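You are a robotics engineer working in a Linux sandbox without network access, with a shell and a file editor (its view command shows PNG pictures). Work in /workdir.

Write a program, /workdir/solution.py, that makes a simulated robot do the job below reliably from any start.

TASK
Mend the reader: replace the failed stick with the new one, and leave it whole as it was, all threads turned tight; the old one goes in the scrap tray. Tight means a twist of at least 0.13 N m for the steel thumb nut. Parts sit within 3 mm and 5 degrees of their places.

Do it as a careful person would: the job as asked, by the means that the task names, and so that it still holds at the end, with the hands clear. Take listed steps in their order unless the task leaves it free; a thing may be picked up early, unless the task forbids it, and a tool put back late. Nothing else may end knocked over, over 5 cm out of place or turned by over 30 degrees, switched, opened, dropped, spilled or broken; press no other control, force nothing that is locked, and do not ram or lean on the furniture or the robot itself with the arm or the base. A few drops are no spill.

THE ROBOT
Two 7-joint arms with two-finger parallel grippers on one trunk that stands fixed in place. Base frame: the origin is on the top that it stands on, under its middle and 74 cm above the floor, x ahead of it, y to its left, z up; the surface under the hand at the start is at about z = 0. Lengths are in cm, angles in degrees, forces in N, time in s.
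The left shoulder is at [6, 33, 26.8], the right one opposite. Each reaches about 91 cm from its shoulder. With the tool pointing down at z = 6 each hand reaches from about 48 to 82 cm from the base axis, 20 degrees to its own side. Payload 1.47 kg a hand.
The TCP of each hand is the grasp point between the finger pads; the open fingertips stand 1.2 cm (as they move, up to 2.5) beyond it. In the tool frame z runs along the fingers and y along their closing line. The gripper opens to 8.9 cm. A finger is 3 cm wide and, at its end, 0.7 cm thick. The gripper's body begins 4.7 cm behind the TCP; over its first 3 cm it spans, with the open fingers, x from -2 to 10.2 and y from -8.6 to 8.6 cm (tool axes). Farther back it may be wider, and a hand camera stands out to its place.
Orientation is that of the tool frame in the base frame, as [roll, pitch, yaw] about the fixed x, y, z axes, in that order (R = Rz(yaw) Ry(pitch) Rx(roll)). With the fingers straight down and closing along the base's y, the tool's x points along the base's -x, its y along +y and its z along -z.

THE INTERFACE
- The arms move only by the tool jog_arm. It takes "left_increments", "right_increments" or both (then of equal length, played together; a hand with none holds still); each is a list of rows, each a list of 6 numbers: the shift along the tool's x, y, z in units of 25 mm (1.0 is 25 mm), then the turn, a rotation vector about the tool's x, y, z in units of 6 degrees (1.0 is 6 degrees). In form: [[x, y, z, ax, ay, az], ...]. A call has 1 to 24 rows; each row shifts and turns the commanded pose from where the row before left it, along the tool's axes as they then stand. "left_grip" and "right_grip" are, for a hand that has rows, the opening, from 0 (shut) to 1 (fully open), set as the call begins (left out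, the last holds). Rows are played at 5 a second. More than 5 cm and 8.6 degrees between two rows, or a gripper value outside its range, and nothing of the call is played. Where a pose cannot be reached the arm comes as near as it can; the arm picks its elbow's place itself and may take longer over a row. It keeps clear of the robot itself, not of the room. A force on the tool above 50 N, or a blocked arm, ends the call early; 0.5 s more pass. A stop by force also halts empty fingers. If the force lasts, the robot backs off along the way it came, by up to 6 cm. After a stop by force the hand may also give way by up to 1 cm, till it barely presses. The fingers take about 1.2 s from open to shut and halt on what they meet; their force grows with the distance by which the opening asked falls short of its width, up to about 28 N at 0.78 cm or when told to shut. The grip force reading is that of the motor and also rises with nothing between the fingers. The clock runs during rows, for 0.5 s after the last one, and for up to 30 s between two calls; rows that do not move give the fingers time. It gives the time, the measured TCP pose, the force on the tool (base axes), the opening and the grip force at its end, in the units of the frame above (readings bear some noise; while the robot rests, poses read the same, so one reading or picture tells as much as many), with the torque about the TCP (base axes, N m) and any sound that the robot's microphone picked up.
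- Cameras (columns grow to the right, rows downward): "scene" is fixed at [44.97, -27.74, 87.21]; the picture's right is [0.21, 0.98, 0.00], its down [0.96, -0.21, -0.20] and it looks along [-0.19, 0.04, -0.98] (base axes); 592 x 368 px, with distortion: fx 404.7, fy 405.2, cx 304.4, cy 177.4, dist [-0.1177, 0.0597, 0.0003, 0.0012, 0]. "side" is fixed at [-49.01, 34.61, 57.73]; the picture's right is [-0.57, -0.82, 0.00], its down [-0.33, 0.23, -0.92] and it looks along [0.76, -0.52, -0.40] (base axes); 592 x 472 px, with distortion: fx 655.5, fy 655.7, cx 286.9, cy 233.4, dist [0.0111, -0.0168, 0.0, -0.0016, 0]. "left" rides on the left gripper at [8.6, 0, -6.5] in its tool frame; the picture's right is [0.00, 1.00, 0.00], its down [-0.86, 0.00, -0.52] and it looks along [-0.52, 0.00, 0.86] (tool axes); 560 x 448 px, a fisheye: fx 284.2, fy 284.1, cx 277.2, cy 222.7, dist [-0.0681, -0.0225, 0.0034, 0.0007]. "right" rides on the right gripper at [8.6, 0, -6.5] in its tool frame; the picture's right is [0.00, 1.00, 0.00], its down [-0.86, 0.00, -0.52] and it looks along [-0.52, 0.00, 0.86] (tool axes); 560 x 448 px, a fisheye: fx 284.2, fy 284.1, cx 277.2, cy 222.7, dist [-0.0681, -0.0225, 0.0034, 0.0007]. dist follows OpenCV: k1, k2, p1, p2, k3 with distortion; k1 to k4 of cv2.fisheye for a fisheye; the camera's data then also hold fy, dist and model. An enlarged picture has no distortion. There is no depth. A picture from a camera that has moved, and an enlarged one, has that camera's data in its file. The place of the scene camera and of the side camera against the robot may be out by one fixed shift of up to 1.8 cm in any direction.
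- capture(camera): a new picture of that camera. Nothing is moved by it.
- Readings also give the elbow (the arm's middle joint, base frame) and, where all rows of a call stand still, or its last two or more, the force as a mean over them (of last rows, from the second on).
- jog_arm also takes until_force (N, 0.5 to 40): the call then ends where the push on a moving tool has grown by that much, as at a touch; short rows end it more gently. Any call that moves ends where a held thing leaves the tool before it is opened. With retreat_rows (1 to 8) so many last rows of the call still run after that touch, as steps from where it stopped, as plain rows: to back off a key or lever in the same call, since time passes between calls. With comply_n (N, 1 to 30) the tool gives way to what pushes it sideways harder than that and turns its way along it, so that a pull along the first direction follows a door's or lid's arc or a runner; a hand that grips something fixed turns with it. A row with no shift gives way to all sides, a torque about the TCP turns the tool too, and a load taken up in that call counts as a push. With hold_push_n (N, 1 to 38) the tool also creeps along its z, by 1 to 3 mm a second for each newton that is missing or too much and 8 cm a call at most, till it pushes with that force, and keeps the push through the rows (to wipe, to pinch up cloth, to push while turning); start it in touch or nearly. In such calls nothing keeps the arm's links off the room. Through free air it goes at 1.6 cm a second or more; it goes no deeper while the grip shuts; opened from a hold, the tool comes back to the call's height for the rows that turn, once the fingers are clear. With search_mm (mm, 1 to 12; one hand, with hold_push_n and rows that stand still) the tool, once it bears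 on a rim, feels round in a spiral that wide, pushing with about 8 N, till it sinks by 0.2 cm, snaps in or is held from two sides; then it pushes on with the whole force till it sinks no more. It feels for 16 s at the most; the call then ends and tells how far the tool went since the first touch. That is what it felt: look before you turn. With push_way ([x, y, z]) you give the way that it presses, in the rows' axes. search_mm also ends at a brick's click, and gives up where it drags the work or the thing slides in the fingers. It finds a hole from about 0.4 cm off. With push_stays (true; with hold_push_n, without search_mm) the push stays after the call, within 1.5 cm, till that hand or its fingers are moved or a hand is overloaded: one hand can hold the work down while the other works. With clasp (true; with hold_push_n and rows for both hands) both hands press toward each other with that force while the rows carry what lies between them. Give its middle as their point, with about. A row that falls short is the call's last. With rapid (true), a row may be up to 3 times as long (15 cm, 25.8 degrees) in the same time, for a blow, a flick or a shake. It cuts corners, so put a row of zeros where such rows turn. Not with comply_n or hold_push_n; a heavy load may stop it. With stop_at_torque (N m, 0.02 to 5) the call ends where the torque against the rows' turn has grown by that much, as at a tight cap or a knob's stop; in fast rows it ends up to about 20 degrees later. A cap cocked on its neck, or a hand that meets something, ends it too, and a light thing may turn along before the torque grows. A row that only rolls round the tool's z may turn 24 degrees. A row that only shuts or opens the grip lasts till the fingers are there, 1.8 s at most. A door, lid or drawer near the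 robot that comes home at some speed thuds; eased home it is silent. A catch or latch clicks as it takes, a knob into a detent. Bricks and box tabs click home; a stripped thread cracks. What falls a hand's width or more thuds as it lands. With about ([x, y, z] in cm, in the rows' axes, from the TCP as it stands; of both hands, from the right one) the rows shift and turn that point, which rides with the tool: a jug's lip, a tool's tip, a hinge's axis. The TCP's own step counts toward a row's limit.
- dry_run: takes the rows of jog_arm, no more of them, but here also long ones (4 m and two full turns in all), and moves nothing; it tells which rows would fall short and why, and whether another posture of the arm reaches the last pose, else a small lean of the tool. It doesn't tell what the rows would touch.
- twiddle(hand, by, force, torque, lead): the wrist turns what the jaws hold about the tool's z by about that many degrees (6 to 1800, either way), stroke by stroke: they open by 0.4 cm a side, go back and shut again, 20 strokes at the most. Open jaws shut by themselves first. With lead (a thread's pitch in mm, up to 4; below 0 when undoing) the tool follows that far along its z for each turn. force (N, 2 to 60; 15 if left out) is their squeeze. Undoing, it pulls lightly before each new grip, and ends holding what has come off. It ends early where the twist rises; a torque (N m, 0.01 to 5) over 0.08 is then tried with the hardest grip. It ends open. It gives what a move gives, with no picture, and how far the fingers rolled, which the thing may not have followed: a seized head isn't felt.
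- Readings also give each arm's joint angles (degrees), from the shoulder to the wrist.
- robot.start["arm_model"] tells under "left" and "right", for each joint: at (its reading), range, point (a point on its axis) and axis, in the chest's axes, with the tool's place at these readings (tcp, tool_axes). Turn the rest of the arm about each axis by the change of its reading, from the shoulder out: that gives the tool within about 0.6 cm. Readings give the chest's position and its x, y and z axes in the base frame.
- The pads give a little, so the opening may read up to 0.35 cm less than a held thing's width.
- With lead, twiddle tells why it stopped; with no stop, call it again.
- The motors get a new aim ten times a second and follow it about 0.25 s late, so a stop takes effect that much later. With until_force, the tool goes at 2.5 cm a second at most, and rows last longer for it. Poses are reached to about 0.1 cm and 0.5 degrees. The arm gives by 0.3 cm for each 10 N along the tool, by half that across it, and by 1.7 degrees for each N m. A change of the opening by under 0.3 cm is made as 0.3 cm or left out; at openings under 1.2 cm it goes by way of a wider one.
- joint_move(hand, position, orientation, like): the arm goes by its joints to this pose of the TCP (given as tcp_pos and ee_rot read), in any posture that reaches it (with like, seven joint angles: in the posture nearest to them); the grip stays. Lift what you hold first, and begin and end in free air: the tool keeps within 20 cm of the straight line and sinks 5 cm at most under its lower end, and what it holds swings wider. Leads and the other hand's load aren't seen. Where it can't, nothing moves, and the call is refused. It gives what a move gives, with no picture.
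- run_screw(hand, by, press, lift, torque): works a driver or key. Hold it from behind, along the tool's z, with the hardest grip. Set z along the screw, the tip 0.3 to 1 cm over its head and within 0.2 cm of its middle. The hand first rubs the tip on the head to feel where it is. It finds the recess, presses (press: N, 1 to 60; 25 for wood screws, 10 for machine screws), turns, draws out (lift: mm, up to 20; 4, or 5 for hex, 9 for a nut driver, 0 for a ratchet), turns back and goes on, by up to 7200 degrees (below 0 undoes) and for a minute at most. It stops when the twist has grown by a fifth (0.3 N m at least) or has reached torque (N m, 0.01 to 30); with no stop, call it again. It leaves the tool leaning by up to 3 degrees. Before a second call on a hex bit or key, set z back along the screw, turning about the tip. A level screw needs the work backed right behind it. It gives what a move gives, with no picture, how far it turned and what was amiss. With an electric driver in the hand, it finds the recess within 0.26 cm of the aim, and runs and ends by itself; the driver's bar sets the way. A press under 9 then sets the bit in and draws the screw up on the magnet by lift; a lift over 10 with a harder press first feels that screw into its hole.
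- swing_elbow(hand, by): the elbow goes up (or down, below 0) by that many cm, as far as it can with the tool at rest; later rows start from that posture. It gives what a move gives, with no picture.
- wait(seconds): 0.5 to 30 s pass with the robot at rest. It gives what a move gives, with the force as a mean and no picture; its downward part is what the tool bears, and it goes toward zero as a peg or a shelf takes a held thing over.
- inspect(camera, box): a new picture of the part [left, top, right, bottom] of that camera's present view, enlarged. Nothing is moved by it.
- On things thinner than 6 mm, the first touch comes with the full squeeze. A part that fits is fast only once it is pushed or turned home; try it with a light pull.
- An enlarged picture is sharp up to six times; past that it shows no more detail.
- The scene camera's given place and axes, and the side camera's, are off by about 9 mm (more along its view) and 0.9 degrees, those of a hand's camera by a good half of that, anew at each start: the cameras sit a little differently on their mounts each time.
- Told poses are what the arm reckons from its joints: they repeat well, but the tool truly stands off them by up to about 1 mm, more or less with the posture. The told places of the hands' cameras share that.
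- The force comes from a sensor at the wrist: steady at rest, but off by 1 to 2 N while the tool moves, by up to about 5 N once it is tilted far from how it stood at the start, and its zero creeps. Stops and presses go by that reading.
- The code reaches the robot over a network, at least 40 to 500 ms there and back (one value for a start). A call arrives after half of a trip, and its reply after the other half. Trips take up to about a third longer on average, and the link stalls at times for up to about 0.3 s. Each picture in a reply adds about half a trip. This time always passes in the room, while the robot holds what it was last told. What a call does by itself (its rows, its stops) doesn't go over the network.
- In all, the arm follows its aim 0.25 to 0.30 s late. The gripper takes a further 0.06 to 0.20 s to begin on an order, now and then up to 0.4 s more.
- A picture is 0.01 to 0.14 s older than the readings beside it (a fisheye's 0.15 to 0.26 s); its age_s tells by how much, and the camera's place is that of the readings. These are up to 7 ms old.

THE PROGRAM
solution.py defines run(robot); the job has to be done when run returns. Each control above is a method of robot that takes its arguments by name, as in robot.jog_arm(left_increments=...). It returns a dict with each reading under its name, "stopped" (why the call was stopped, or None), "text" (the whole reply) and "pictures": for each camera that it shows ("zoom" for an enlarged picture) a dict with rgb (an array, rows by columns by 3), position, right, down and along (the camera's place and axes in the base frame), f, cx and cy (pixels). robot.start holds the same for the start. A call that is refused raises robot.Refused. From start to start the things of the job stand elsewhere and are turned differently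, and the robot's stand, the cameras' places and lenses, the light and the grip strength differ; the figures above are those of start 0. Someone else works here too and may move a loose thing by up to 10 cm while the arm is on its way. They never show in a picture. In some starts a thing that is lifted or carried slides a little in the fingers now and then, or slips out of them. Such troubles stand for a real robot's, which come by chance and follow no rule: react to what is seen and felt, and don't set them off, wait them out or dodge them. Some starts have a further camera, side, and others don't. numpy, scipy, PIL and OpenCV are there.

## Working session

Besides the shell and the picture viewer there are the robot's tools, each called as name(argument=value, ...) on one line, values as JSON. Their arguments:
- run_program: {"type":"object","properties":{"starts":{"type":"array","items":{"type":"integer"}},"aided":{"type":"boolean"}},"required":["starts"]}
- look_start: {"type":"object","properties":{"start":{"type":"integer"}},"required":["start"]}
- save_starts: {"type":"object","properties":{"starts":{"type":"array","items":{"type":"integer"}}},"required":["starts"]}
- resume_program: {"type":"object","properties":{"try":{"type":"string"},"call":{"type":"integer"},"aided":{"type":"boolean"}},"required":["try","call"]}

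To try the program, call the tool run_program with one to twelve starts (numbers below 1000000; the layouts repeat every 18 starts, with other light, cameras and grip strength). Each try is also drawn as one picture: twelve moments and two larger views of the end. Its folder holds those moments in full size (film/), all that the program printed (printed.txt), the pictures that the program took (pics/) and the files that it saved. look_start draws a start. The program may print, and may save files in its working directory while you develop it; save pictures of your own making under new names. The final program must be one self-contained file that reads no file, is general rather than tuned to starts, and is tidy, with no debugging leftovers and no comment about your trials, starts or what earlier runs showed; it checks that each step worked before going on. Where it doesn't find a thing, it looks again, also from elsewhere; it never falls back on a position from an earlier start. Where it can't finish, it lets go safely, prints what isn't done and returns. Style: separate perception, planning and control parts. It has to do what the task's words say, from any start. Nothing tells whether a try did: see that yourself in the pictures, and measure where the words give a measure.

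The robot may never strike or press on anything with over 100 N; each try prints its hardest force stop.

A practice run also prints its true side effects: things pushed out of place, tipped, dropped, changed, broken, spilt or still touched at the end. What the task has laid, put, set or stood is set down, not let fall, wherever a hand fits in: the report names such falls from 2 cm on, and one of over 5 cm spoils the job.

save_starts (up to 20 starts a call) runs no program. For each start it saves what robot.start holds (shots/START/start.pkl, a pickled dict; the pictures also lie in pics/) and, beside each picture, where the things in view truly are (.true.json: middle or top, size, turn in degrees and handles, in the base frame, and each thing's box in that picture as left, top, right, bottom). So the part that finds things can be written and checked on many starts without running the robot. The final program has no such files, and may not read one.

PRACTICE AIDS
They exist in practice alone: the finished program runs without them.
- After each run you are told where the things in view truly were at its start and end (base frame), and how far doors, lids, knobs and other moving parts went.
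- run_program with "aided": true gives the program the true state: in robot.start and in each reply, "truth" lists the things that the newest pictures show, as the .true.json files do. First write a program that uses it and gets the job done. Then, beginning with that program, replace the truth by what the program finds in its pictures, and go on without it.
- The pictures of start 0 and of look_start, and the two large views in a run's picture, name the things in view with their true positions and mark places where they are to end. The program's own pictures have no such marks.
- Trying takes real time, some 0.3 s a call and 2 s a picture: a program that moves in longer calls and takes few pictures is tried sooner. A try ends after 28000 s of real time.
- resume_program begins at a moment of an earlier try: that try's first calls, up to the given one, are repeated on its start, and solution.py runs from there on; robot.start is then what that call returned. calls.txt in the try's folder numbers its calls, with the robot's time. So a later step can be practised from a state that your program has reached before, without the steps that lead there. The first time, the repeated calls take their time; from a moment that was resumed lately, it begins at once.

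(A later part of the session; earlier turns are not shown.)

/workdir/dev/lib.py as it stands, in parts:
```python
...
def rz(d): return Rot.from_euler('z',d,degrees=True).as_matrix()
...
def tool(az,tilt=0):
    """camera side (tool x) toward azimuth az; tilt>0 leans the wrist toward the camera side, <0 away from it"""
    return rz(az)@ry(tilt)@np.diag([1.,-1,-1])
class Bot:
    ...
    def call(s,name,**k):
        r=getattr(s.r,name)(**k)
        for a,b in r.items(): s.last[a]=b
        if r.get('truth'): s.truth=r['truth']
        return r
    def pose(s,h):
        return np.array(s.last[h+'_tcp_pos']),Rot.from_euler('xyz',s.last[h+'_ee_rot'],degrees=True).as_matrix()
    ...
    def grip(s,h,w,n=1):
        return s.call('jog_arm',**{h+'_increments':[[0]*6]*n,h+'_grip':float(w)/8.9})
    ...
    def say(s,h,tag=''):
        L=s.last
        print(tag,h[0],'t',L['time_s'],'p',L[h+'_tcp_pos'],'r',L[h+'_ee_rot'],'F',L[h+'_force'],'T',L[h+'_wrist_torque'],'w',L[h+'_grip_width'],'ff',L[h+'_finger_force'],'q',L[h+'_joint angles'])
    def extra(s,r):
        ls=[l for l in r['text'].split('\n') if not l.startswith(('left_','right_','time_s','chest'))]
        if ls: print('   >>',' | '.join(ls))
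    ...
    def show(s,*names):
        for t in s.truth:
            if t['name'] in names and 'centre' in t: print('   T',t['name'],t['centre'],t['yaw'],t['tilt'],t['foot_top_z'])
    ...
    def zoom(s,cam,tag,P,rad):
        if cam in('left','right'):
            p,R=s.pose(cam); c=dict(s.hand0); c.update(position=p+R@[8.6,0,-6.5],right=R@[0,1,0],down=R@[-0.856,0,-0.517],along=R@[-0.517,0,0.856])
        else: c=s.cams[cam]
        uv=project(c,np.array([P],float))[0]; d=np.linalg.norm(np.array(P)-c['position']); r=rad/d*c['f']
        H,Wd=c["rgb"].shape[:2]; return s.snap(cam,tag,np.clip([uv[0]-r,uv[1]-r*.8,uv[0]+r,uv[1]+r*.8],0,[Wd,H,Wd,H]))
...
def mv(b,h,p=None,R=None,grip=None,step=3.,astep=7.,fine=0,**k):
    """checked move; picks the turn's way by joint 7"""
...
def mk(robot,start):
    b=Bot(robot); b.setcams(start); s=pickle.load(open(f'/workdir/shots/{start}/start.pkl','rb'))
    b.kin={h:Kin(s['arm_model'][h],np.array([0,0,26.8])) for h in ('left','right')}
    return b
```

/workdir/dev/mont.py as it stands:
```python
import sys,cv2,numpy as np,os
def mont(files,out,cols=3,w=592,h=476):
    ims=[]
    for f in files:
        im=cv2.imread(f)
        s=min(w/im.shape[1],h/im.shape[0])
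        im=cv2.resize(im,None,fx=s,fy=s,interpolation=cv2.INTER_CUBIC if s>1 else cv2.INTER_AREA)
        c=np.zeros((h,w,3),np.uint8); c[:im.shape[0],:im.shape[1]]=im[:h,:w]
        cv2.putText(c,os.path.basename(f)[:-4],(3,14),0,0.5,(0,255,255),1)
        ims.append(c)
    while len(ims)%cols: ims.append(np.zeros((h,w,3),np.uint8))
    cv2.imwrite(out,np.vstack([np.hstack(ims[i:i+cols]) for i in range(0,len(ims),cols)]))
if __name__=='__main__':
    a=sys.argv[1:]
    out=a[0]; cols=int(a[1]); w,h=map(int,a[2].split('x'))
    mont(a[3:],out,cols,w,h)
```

View /workdir/dev/m.png

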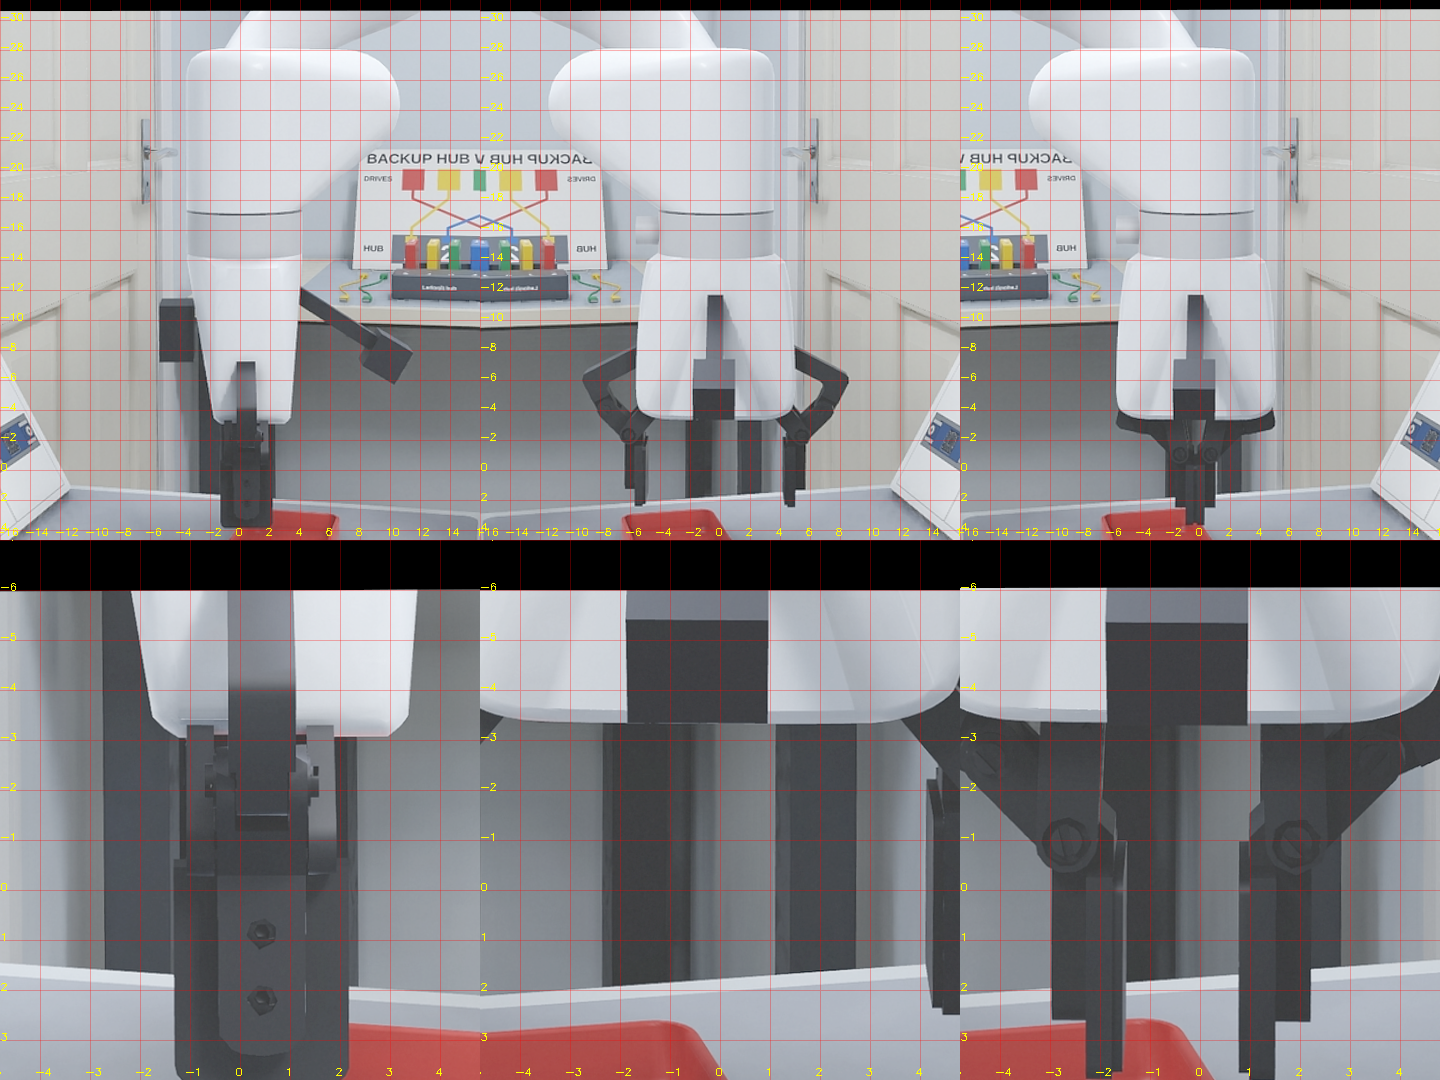

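```bash
cd /workdir
cat > solution.py <<'E'
import sys; sys.path.insert(0,'/workdir/dev')
from lib import *
import time
def run(robot):
    b=mk(robot,1); t0=time.time()
    c=np.array([33.0,-3.1,0]); yaw=-117; W=lambda x,y,z: c+rz(yaw)@[x,y,z]
    h='right'; R=tool(yaw,20); tip=lambda P,R: P-R[:,2]*2.42
    mv(b,h,W(6,0,16),tool(yaw+180),grip=0); mv(b,h,W(6,0,16),tool(yaw+90)); mv(b,h,W(6,0,16),tool(yaw+10))
    mv(b,h,tip(W(1.5,0,6),R),R)
    r=mv(b,h,tip(W(1.5,0,3.4),R),R); r=mv(b,h,tip(W(1.5,0,2),R),R,step=.3,until_force=3); b.extra(r)
    r=b.call('jog_arm',right_increments=Z*8,hold_push_n=25,push_way=[float(x) for x in R.T@[0,0,-1]],push_stays=True); b.say(h); b.extra(r)
    h='left'; R=tool(yaw+180,15)
    mv(b,h,W(-14,0,16),R,grip=2.6)
    mv(b,h,tip(W(-4.3,0,5),R),R); 
    r=mv(b,h,tip(W(-4.3,0,2.1),R),R,step=.8,until_force=5); b.say(h); b.extra(r)
    b.zoom('side','P0',W(0,0,10),16)
    b.grip(h,0,2); b.say(h)
    d=R.T@[0,0,.04]
    for i in range(14):
        r=b.call('jog_arm',left_increments=[list(d)+[0,0,0]]+Z*2); print(r['left_force'],r['left_tcp_pos'],r['right_force'],r['right_tcp_pos'],r.get('heard'))
    b.zoom('side','P2',W(-4,0,2),6); b.zoom(h,'P3',W(-4,0,3),2.5); b.show('reader base','retaining plug','failed stick')
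E
```

```text
(no output)
```

resume_program(try="012_start1", call=338, aided=true)

```text
start 1: the program ran to its end; ended at 623 s after 29 calls; force stops 0; side effects: nvme old is still touched; nvme peg is still touched; picture: runs/017_start1/film.png
truly, at the start (base frame, cm): reader base middle [32.9, -3.1, 2.0], turned -117.0 degrees; heat sink middle [32.9, -3.1, 3.1], turned -117.0 degrees; fan hood middle [32.9, -3.1, 3.8], turned -117.0 degrees; new stick middle [20.9, -22.6, 0.4], turned -9.0 degrees; steel thumb nut middle [36.5, 4.0, 3.5], turned -117.0 degrees; steel thumb nut middle [29.2, -10.2, 3.5], turned -117.0 degrees; scrap tray top [30.0, -23.3, 0.4], turned -90.0 degrees; side panel middle [38.5, 26.7, 5.8], turned -90.0 degrees; side panel middle [42.1, 26.7, 5.8], turned -90.0 degrees; red thumb nut middle [28.5, 18.2, 0.6], turned -90.0 degrees; side panel holder middle [40.0, 26.7, 0.8], turned -90.0 degrees; red thumb nut middle [28.5, 23.7, 0.6], turned -90.0 degrees; backup cell middle [19.5, 19.2, 2.5], turned -90.0 degrees; scrap tray middle [30.0, -23.3, 1.1], turned -90.0 degrees; case fan middle [20.5, 25.7, 2.9], turned -90.0 degrees; red thumb nut middle [28.5, 29.2, 0.6], turned -90.0 degrees
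truly, at the end (base frame, cm): reader base middle [33.0, -3.1, 2.0], turned -117.0 degrees; heat sink middle [17.8, 4.5, 0.9], turned -117.0 degrees; fan hood middle [25.0, 0.9, 1.2], turned -117.0 degrees; new stick middle [20.9, -22.6, 0.4], turned -9.0 degrees; retaining plug middle [34.9, 0.6, 3.3], turned -117.0 degrees; steel thumb nut middle [40.1, -6.7, 0.6], turned -96.0 degrees; steel thumb nut middle [36.3, -14.0, 0.6], turned -97.0 degrees; failed stick middle [33.0, -3.3, 1.8], turned -27.0 degrees; scrap tray top [30.0, -23.3, 0.4], turned -90.0 degrees; scrap tray middle [30.0, -23.3, 1.1], turned -90.0 degrees; red thumb nut middle [28.5, 18.2, 0.6], turned -90.0 degrees; red thumb nut middle [28.5, 23.7, 0.6], turned -90.0 degrees; backup cell middle [19.5, 19.2, 2.5], turned -90.0 degrees; side panel middle [38.5, 26.7, 5.8], turned -90.0 degrees; side panel middle [42.1, 26.7, 5.8], turned -90.0 degrees; side panel holder middle [40.0, 26.7, 0.8], turned -90.0 degrees
  STOP right stopped in row 4 (right hand): the force on the tool changed by as much as was asked; the 
   >> right joints allow a turn about the tool's z of: [60.0, -290.0] | stopped in row 4 (right hand): the force on the tool changed by as much as was asked; the commanded pose now lies on the row's line, as far along as the tool got
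 r t 585.5 p [32.04, -5.01, 4.94] r [-179.7, 20.3, -116.9] F [-4.9, -1.5, 24.6] T [-0.14, 0.23, -0.02] w 0.0 ff 21.9 q [51.2, 1.1, 4.1, 157.3, 59.5, 2.7, 113.2]
   >> right joints allow a turn about the tool's z of: [70.0, -280.0] | heard: pop
 l t 597.4 p [35.19, 1.3, 4.38] r [180.0, 15.1, 63.3] F [-0.6, 0.1, 0.5] T [0.01, -0.09, 0.02] w 2.6 ff 0.0 q [-2.0, 15.1, 44.0, 140.8, 10.0, 24.9, 95.0]
   >> left joints allow a turn about the tool's z of: [320.0, -90.0]
 l t 599.9 p [35.17, 1.29, 4.42] r [180.0, 15.0, 63.3] F [-1.4, 0.2, 0.4] T [0.04, -0.11, 0.01] w 1.47 ff 27.8 q [-2.0, 15.0, 44.1, 140.8, 10.0, 24.9, 95.0]
[-3.4, -0.1, -1.7] [35.18, 1.29, 4.42] [-5.3, -2.6, 24.5] [32.05, -5.01, 4.94] None
[-3.3, -0.6, -4.9] [35.18, 1.29, 4.42] [-5.3, -2.5, 25.2] [32.06, -5.01, 4.94] None
[0.3, -0.9, -9.9] [35.17, 1.29, 4.42] [-5.2, -2.1, 24.8] [32.06, -5.01, 4.94] None
[-2.5, 2.3, 0.0] [35.24, 1.28, 4.92] [-4.3, -3.6, 28.4] [32.05, -5.02, 4.94] pop
[-1.3, 0.7, -0.3] [35.24, 1.28, 4.93] [-2.9, -1.5, 22.9] [32.06, -5.01, 4.94] None
[-0.9, 0.1, 0.5] [35.25, 1.27, 5.08] [-2.9, -1.7, 22.3] [32.06, -5.01, 4.94] None
[-0.6, 0.0, 0.3] [35.26, 1.26, 5.16] [-4.0, -2.5, 26.6] [32.06, -5.01, 4.94] None
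[-0.8, 0.2, 0.0] [35.25, 1.27, 5.26] [-2.8, -1.5, 22.2] [32.06, -5.01, 4.94] None
[-0.9, 0.1, 0.2] [35.24, 1.27, 5.36] [-3.6, -2.2, 26.2] [32.06, -5.01, 4.94] None
[-0.8, 0.3, 0.2] [35.26, 1.28, 5.49] [-3.0, -2.0, 22.9] [32.06, -5.01, 4.94] None
[-0.9, 0.3, 0.1] [35.23, 1.26, 5.6] [-2.7, -1.5, 22.1] [32.06, -5.01, 4.94] None
[-0.7, 0.1, 0.3] [35.24, 1.26, 5.69] [-4.5, -3.2, 27.8] [32.06, -5.01, 4.94] None
[-0.7, 0.2, 0.4] [35.24, 1.26, 5.78] [-3.5, -2.8, 23.6] [32.06, -5.01, 4.94] None
[-0.8, 0.2, 0.2] [35.23, 1.25, 5.87] [-3.2, -1.7, 26.0] [32.06, -5.01, 4.94] None
   T reader base [33.0, -3.1, 2.0] -117.0 0 [0.0, 3.9]
   T retaining plug [34.9, 0.6, 3.3] -117.0 1 [2.2, 4.3]
   T failed stick [33.0, -3.3, 1.8] -27.0 90 [1.4, 2.2]
```

```bash
cd /workdir; tail -1 runs/017_start1/calls.txt; head -9 runs/017_start1/printed.txt | cut -c1-250; python3 dev/mont.py dev/m.png 3 450x400 runs/017_start1/s_P*.png
```

```text
367 622.7 s inspect
  STOP right stopped in row 4 (right hand): the force on the tool changed by as much as was asked; the 
   >> right joints allow a turn about the tool's z of: [60.0, -290.0] | stopped in row 4 (right hand): the force on the tool changed by as much as was asked; the commanded pose now lies on the row's line, as far along as the tool got
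 r t 585.5 p [32.04, -5.01, 4.94] r [-179.7, 20.3, -116.9] F [-4.9, -1.5, 24.6] T [-0.14, 0.23, -0.02] w 0.0 ff 21.9 q [51.2, 1.1, 4.1, 157.3, 59.5, 2.7, 113.2]
   >> right joints allow a turn about the tool's z of: [70.0, -280.0] | heard: pop
 l t 597.4 p [35.19, 1.3, 4.38] r [180.0, 15.1, 63.3] F [-0.6, 0.1, 0.5] T [0.01, -0.09, 0.02] w 2.6 ff 0.0 q [-2.0, 15.1, 44.0, 140.8, 10.0, 24.9, 95.0]
   >> left joints allow a turn about the tool's z of: [320.0, -90.0]
 l t 599.9 p [35.17, 1.29, 4.42] r [180.0, 15.0, 63.3] F [-1.4, 0.2, 0.4] T [0.04, -0.11, 0.01] w 1.47 ff 27.8 q [-2.0, 15.0, 44.1, 140.8, 10.0, 24.9, 95.0]
[-3.4, -0.1, -1.7] [35.18, 1.29, 4.42] [-5.3, -2.6, 24.5] [32.05, -5.01, 4.94] None
[-3.3, -0.6, -4.9] [35.18, 1.29, 4.42] [-5.3, -2.5, 25.2] [32.06, -5.01, 4.94] None
```

View /workdir/dev/m.png

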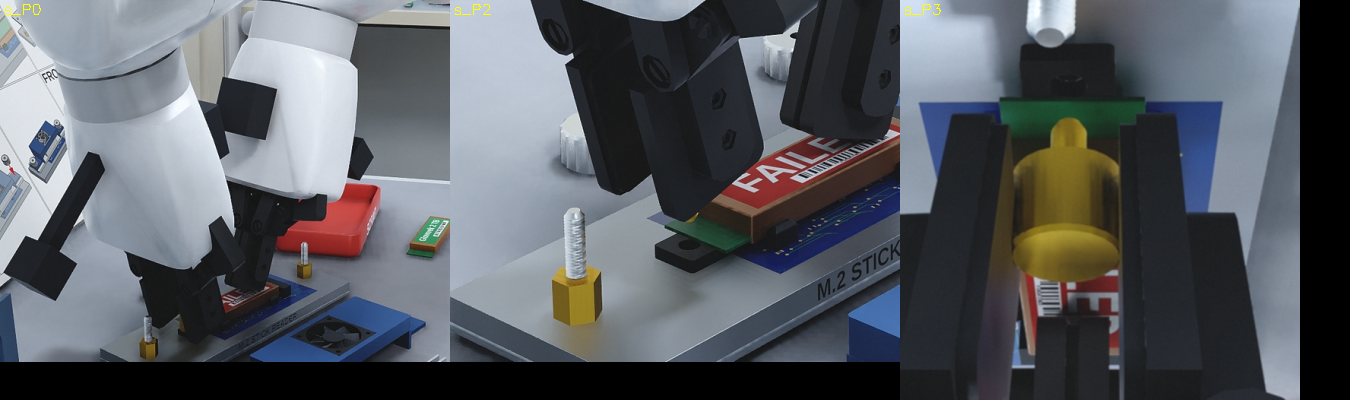

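```bash
cd /workdir
cat > solution.py <<'E'
import sys; sys.path.insert(0,'/workdir/dev')
from lib import *
import time
def run(robot):
    b=mk(robot,1); t0=time.time()
    c=np.array([33.0,-3.1,0]); yaw=-117; W=lambda x,y,z: c+rz(yaw)@[x,y,z]
    tip=lambda P,R: P-R[:,2]*2.42
    mv(b,'right',W(8,0,12)); mv(b,'right',[34,-28,22],tool(yaw))
    h='left'; p,R=b.pose(h); d=np.array([40.1,-6.7,0])-W(-4.15,0,0)
    p0=tip(W(-4.3,0,2.1),R)
    mv(b,h,p0+[0,0,4]); mv(b,h,p0+d+[0,0,4]); mv(b,h,p0+d+[0,0,.8],fine=1); b.zoom(h,'N0',[40.1,-6.7,1.5],2.5)
    r=mv(b,h,p0+d+[0,0,-.8],step=.15,until_force=4); b.say(h); print(p0+d); b.zoom(h,'N1',[40.1,-6.7,1.5],2.5)
    b.grip(h,2.6,2); mv(b,h,p0+d+[0,0,5]); b.zoom(h,'N2',[40.1,-6.7,1.5],2.5); b.show('retaining plug','steel thumb nut')
    R=tool(yaw+180)
    mv(b,h,W(0.2,0,9),R,grip=3.2); mv(b,h,W(0.2,0,4.0),R,step=.8,until_force=5); mv(b,h,W(0.2,0,4.0),R); b.zoom(h,'S0',W(0,0,2),4)
    b.grip(h,0,2); b.say(h)
    def slide(s,n):
        for i in range(n):
            r=b.call('jog_arm',left_increments=[[s/2.5,0,0,0,0,0]]+Z*2); print(np.round(rz(-yaw)@r['left_force'],1),np.round(rz(-yaw)@(r['left_tcp_pos']-c),2),r.get('heard'))
    slide(.12,6); b.zoom(h,'S1',W(0,0,2),4); b.show('reader base','failed stick')
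    slide(-.1,13); b.zoom(h,'S2',W(0,0,2),4); b.show('reader base','failed stick')
    slide(.1,10); b.zoom(h,'S3',W(0,0,2),4); b.show('reader base','failed stick')
E
```

```text
(no output)
```

resume_program(try="017_start1", call=367, aided=true)

```text
start 1: the program crashed; ended at 625 s after 1 calls; force stops 0; side effects: nvme peg is still touched; picture: runs/018_start1/film.png
truly, at the start (base frame, cm): reader base middle [32.9, -3.1, 2.0], turned -117.0 degrees; heat sink middle [32.9, -3.1, 3.1], turned -117.0 degrees; fan hood middle [32.9, -3.1, 3.8], turned -117.0 degrees; new stick middle [20.9, -22.6, 0.4], turned -9.0 degrees; steel thumb nut middle [36.5, 4.0, 3.5], turned -117.0 degrees; steel thumb nut middle [29.2, -10.2, 3.5], turned -117.0 degrees; scrap tray top [30.0, -23.3, 0.4], turned -90.0 degrees; side panel middle [38.5, 26.7, 5.8], turned -90.0 degrees; side panel middle [42.1, 26.7, 5.8], turned -90.0 degrees; red thumb nut middle [28.5, 18.2, 0.6], turned -90.0 degrees; side panel holder middle [40.0, 26.7, 0.8], turned -90.0 degrees; red thumb nut middle [28.5, 23.7, 0.6], turned -90.0 degrees; backup cell middle [19.5, 19.2, 2.5], turned -90.0 degrees; scrap tray middle [30.0, -23.3, 1.1], turned -90.0 degrees; case fan middle [20.5, 25.7, 2.9], turned -90.0 degrees; red thumb nut middle [28.5, 29.2, 0.6], turned -90.0 degrees
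truly, at the end (base frame, cm): reader base middle [33.0, -3.1, 2.0], turned -117.0 degrees; heat sink middle [17.8, 4.5, 0.9], turned -117.0 degrees; fan hood middle [25.0, 0.9, 1.2], turned -117.0 degrees; new stick middle [20.9, -22.6, 0.4], turned -9.0 degrees; retaining plug middle [34.9, 0.6, 3.3], turned -117.0 degrees; steel thumb nut middle [40.1, -6.7, 0.6], turned -96.0 degrees; steel thumb nut middle [36.3, -14.0, 0.6], turned -97.0 degrees; failed stick middle [32.9, -3.3, 1.8], turned -27.0 degrees; scrap tray top [30.0, -23.3, 0.4], turned -90.0 degrees; scrap tray middle [30.0, -23.3, 1.1], turned -90.0 degrees; red thumb nut middle [28.5, 18.2, 0.6], turned -90.0 degrees; red thumb nut middle [28.5, 23.7, 0.6], turned -90.0 degrees; backup cell middle [19.5, 19.2, 2.5], turned -90.0 degrees; side panel middle [38.5, 26.7, 5.8], turned -90.0 degrees; side panel middle [42.1, 26.7, 5.8], turned -90.0 degrees; side panel holder middle [40.0, 26.7, 0.8], turned -90.0 degrees
NOT THERE r t 624.6 p [29.21, -10.41, 11.22] r [179.9, 20.1, -117.1] F [-0.1, -0.2, -0.3] T [0.04, -0.01, 0.0] w 0.0 ff 21.0 q [36.7, -28.1, 9.3, 170.6, 30.9, 20.4, 135.3]
   >> right joints allow a turn about the tool's z of: [60.0, -360.0]
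[ 29.368 -10.228  12.   ]
Traceback (most recent call last):
  File "solution.py", line 8, in run
    mv(b,'right',W(8,0,12)); mv(b,'right',[34,-28,22],tool(yaw))
    ~~^^^^^^^^^^^^^^^^^^^^^
  File "/workdir/dev/lib.py", line 124, in mv
    b.say(h,'NOT THERE'); b.extra(r); print(p); raise RuntimeError('not there')
                                                ^^^^^^^^^^^^^^^^^^^^^^^^^^^^^^^
RuntimeError: not there
```

```bash
cd /workdir; tail -1 runs/018_start1/calls.txt; head -16 runs/018_start1/printed.txt | cut -c1-150; python3 dev/mont.py dev/m.png 4 400x400 runs/018_start1/s_*.png
```

```text
368 624.6 s jog_arm
NOT THERE r t 624.6 p [29.21, -10.41, 11.22] r [179.9, 20.1, -117.1] F [-0.1, -0.2, -0.3] T [0.04, -0.01, 0.0] w 0.0 ff 21.0 q [36.7, -28.1, 9.3, 170.
   >> right joints allow a turn about the tool's z of: [60.0, -360.0]
[ 29.368 -10.228  12.   ]
Traceback (most recent call last):
  File "solution.py", line 8, in run
    mv(b,'right',W(8,0,12)); mv(b,'right',[34,-28,22],tool(yaw))
    ~~^^^^^^^^^^^^^^^^^^^^^
  File "/workdir/dev/lib.py", line 124, in mv
    b.say(h,'NOT THERE'); b.extra(r); print(p); raise RuntimeError('not there')
                                                ^^^^^^^^^^^^^^^^^^^^^^^^^^^^^^^
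RuntimeError: not there[ WARN:0@0.012] global loadsave.cpp:275 findDecoder imread_('runs/018_start1/s_*.png'): can't open/read file: check file path/integrity
Traceback (most recent call last):
  File "/workdir/dev/mont.py", line 16, in <module>
    mont(a[3:],out,cols,w,h)
    ~~~~^^^^^^^^^^^^^^^^^^^^
  File "/workdir/dev/mont.py", line 6, in mont
    s=min(w/im.shape[1],h/im.shape[0])
            ^^^^^^^^
AttributeError: 'NoneType' object has no attribute 'shape'
```

View /workdir/dev/m.png

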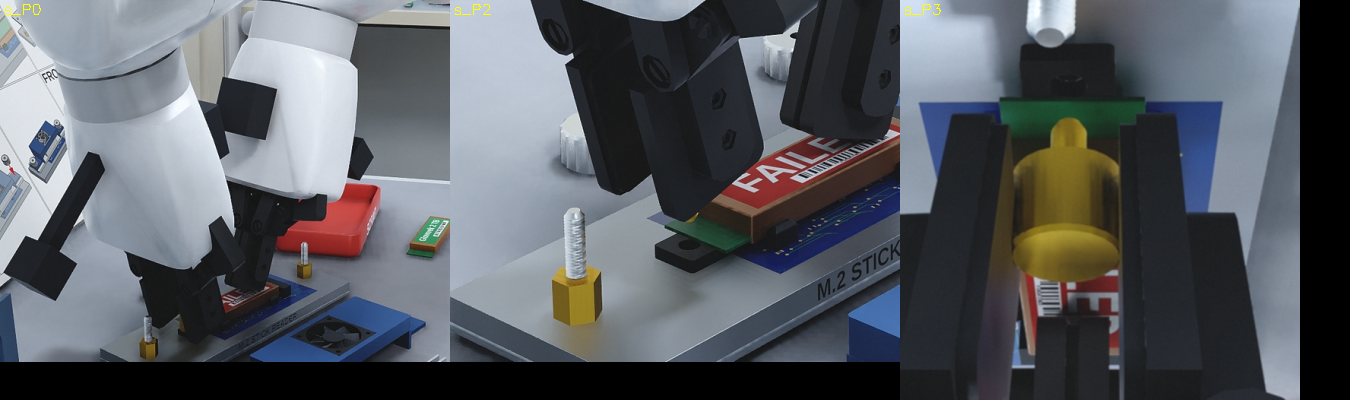

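```bash
cd /workdir; sed -i "s/mv(b,'right',W(8,0,12));/mv(b,'right',W(5,0,12),fine=1);/" solution.py; rm dev/m.png
```

```text
(no output)
```

resume_program(try="017_start1", call=367, aided=true)

```text
start 1: the program ran to its end; ended at 696 s after 50 calls; force stops 0; side effects: nvme old is still touched; picture: runs/019_start1/film.png
truly, at the start (base frame, cm): reader base middle [32.9, -3.1, 2.0], turned -117.0 degrees; heat sink middle [32.9, -3.1, 3.1], turned -117.0 degrees; fan hood middle [32.9, -3.1, 3.8], turned -117.0 degrees; new stick middle [20.9, -22.6, 0.4], turned -9.0 degrees; steel thumb nut middle [36.5, 4.0, 3.5], turned -117.0 degrees; steel thumb nut middle [29.2, -10.2, 3.5], turned -117.0 degrees; scrap tray top [30.0, -23.3, 0.4], turned -90.0 degrees; side panel middle [38.5, 26.7, 5.8], turned -90.0 degrees; side panel middle [42.1, 26.7, 5.8], turned -90.0 degrees; red thumb nut middle [28.5, 18.2, 0.6], turned -90.0 degrees; side panel holder middle [40.0, 26.7, 0.8], turned -90.0 degrees; red thumb nut middle [28.5, 23.7, 0.6], turned -90.0 degrees; backup cell middle [19.5, 19.2, 2.5], turned -90.0 degrees; scrap tray middle [30.0, -23.3, 1.1], turned -90.0 degrees; case fan middle [20.5, 25.7, 2.9], turned -90.0 degrees; red thumb nut middle [28.5, 29.2, 0.6], turned -90.0 degrees
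truly, at the end (base frame, cm): reader base middle [32.9, -3.2, 2.0], turned -117.0 degrees; heat sink middle [17.8, 4.5, 0.9], turned -117.0 degrees; fan hood middle [25.0, 0.9, 1.2], turned -117.0 degrees; new stick middle [20.9, -22.6, 0.4], turned -9.0 degrees; retaining plug middle [40.2, -6.7, 1.3], turned -116.0 degrees; steel thumb nut middle [40.2, -6.7, 0.6], turned -96.0 degrees; steel thumb nut middle [36.3, -14.0, 0.6], turned -97.0 degrees; failed stick middle [33.1, -3.0, 1.9], turned -27.0 degrees; scrap tray top [30.0, -23.3, 0.4], turned -90.0 degrees; scrap tray middle [30.0, -23.3, 1.1], turned -90.0 degrees; red thumb nut middle [28.5, 18.2, 0.6], turned -90.0 degrees; backup cell middle [19.5, 19.2, 2.5], turned -90.0 degrees; red thumb nut middle [28.5, 23.7, 0.6], turned -90.0 degrees; side panel middle [38.5, 26.7, 5.8], turned -90.0 degrees; reader leaflet middle [61.6, -15.6, 13.3], turned -91.0 degrees; side panel holder middle [40.0, 26.7, 0.8], turned -90.0 degrees
  STOP left stopped in row 11 (left hand): the force on the tool changed by as much as was asked; the 
 l t 636.9 p [40.52, -6.0, 3.89] r [-179.9, 15.0, 63.2] F [-0.8, -0.3, 1.1] T [0.02, -0.13, 0.02] w 1.47 ff 27.8 q [10.0, 29.3, 35.1, 121.4, -3.5, 30.3, 107.1]
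[40.454 -6.009  4.438]
   T retaining plug [40.2, -6.7, 1.3] -116.0 0 [0.2, 2.3]
   T steel thumb nut [40.2, -6.7, 0.6] -96.0 0 [0.0, 1.1]
   T steel thumb nut [36.3, -14.0, 0.6] -97.0 0 [0.0, 1.1]
 l t 650.2 p [32.91, -3.31, 4.0] r [-180.0, -0.1, 62.7] F [-1.7, 1.1, 0.4] T [0.01, -0.1, 0.03] w 2.2 ff 27.6 q [21.1, 18.4, 31.7, 132.0, -17.7, 33.5, 129.1]
[ 0.4 -0.3  0.4] [ 0.13 -0.01  4.02] None
[ 0.2 -1.1  0.3] [-0.02 -0.01  3.98] None
[ 1.5 -0.1  0.7] [-0.09  0.01  4.06] None
[ 3.5 -0.3  0.6] [-0.09  0.01  4.06] None
[4.5 0.4 0.3] [-0.12 -0.01  4.08] None
[ 4.9 -0.6  0.8] [-0.2  -0.05  4.11] None
   T reader base [33.0, -3.0, 2.0] -117.0 0 [0.0, 3.9]
   T failed stick [33.2, -2.8, 1.9] -28.0 90 [1.5, 2.4]
[ 3.4 -0.8  1.2] [-0.22 -0.02  4.02] None
[ 2.4 -1.7  0.6] [-0.23  0.01  3.99] None
[ 1.2 -1.3  0.5] [-0.22  0.02  3.99] None
[ 0.2 -0.9  0.5] [-0.08 -0.02  4.05] None
[ 0.2 -0.9  0.5] [ 0.03 -0.01  3.99] None
[-0.4 -2.5  0.6] [0.07 0.01 3.98] None
[ 0.5 -1.6  0.4] [0.16 0.01 4.02] None
[-1.4 -0.5  0.5] [ 0.27 -0.02  4.01] None
[-2.1 -1.   0.4] [ 0.27 -0.01  3.98] None
[-3.4 -1.   0.5] [ 0.34 -0.01  4.03] None
[-4.1 -0.8  0.5] [0.38 0.01 4.  ] None
[-3.6 -0.8  0.3] [ 0.58 -0.01  4.04] None
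[-4.2 -0.8  0.4] [ 0.63 -0.    4.02] None
   T reader base [32.9, -3.3, 2.0] -117.0 0 [0.0, 3.9]
   T failed stick [32.8, -3.5, 1.8] -27.0 90 [1.4, 2.2]
[-3.2 -1.4  1. ] [0.62 0.01 3.99] None
[-0.9 -1.   0.5] [0.62 0.   4.04] None
[ 0.1 -0.9  0.3] [ 0.52 -0.06  4.  ] None
[ 0.7 -2.   0.2] [0.49 0.01 3.99] None
[ 0.3 -1.5  0.3] [ 0.33 -0.01  4.04] None
[ 0.2 -0.8  0.3] [ 0.21 -0.06  4.04] None
[ 1.6 -1.2  0.2] [ 0.13 -0.    4.02] None
[ 2.1 -1.2  0.4] [ 0.13 -0.    4.02] None
[ 4.3 -1.   0.2] [ 0.08 -0.    4.05] None
[ 4.5 -0.9  0.3] [ 0.01 -0.02  4.06] None
   T reader base [32.9, -3.2, 2.0] -117.0 0 [0.0, 3.9]
   T failed stick [33.1, -3.0, 1.9] -27.0 90 [1.5, 2.3]
```

```bash
cd /workdir; tail -1 runs/019_start1/calls.txt; head -12 runs/019_start1/printed.txt | cut -c1-150; python3 dev/mont.py dev/m.png 4 400x400 runs/019_start1/s_*.png
```

```text
417 695.4 s inspect
  STOP left stopped in row 11 (left hand): the force on the tool changed by as much as was asked; the 
 l t 636.9 p [40.52, -6.0, 3.89] r [-179.9, 15.0, 63.2] F [-0.8, -0.3, 1.1] T [0.02, -0.13, 0.02] w 1.47 ff 27.8 q [10.0, 29.3, 35.1, 121.4, -3.5, 30.
[40.454 -6.009  4.438]
   T retaining plug [40.2, -6.7, 1.3] -116.0 0 [0.2, 2.3]
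   T steel thumb nut [40.2, -6.7, 0.6] -96.0 0 [0.0, 1.1]
   T steel thumb nut [36.3, -14.0, 0.6] -97.0 0 [0.0, 1.1]
 l t 650.2 p [32.91, -3.31, 4.0] r [-180.0, -0.1, 62.7] F [-1.7, 1.1, 0.4] T [0.01, -0.1, 0.03] w 2.2 ff 27.6 q [21.1, 18.4, 31.7, 132.0, -17.7, 33.5,
[ 0.4 -0.3  0.4] [ 0.13 -0.01  4.02] None
[ 0.2 -1.1  0.3] [-0.02 -0.01  3.98] None
[ 1.5 -0.1  0.7] [-0.09  0.01  4.06] None
[ 3.5 -0.3  0.6] [-0.09  0.01  4.06] None
[4.5 0.4 0.3] [-0.12 -0.01  4.08] None
```

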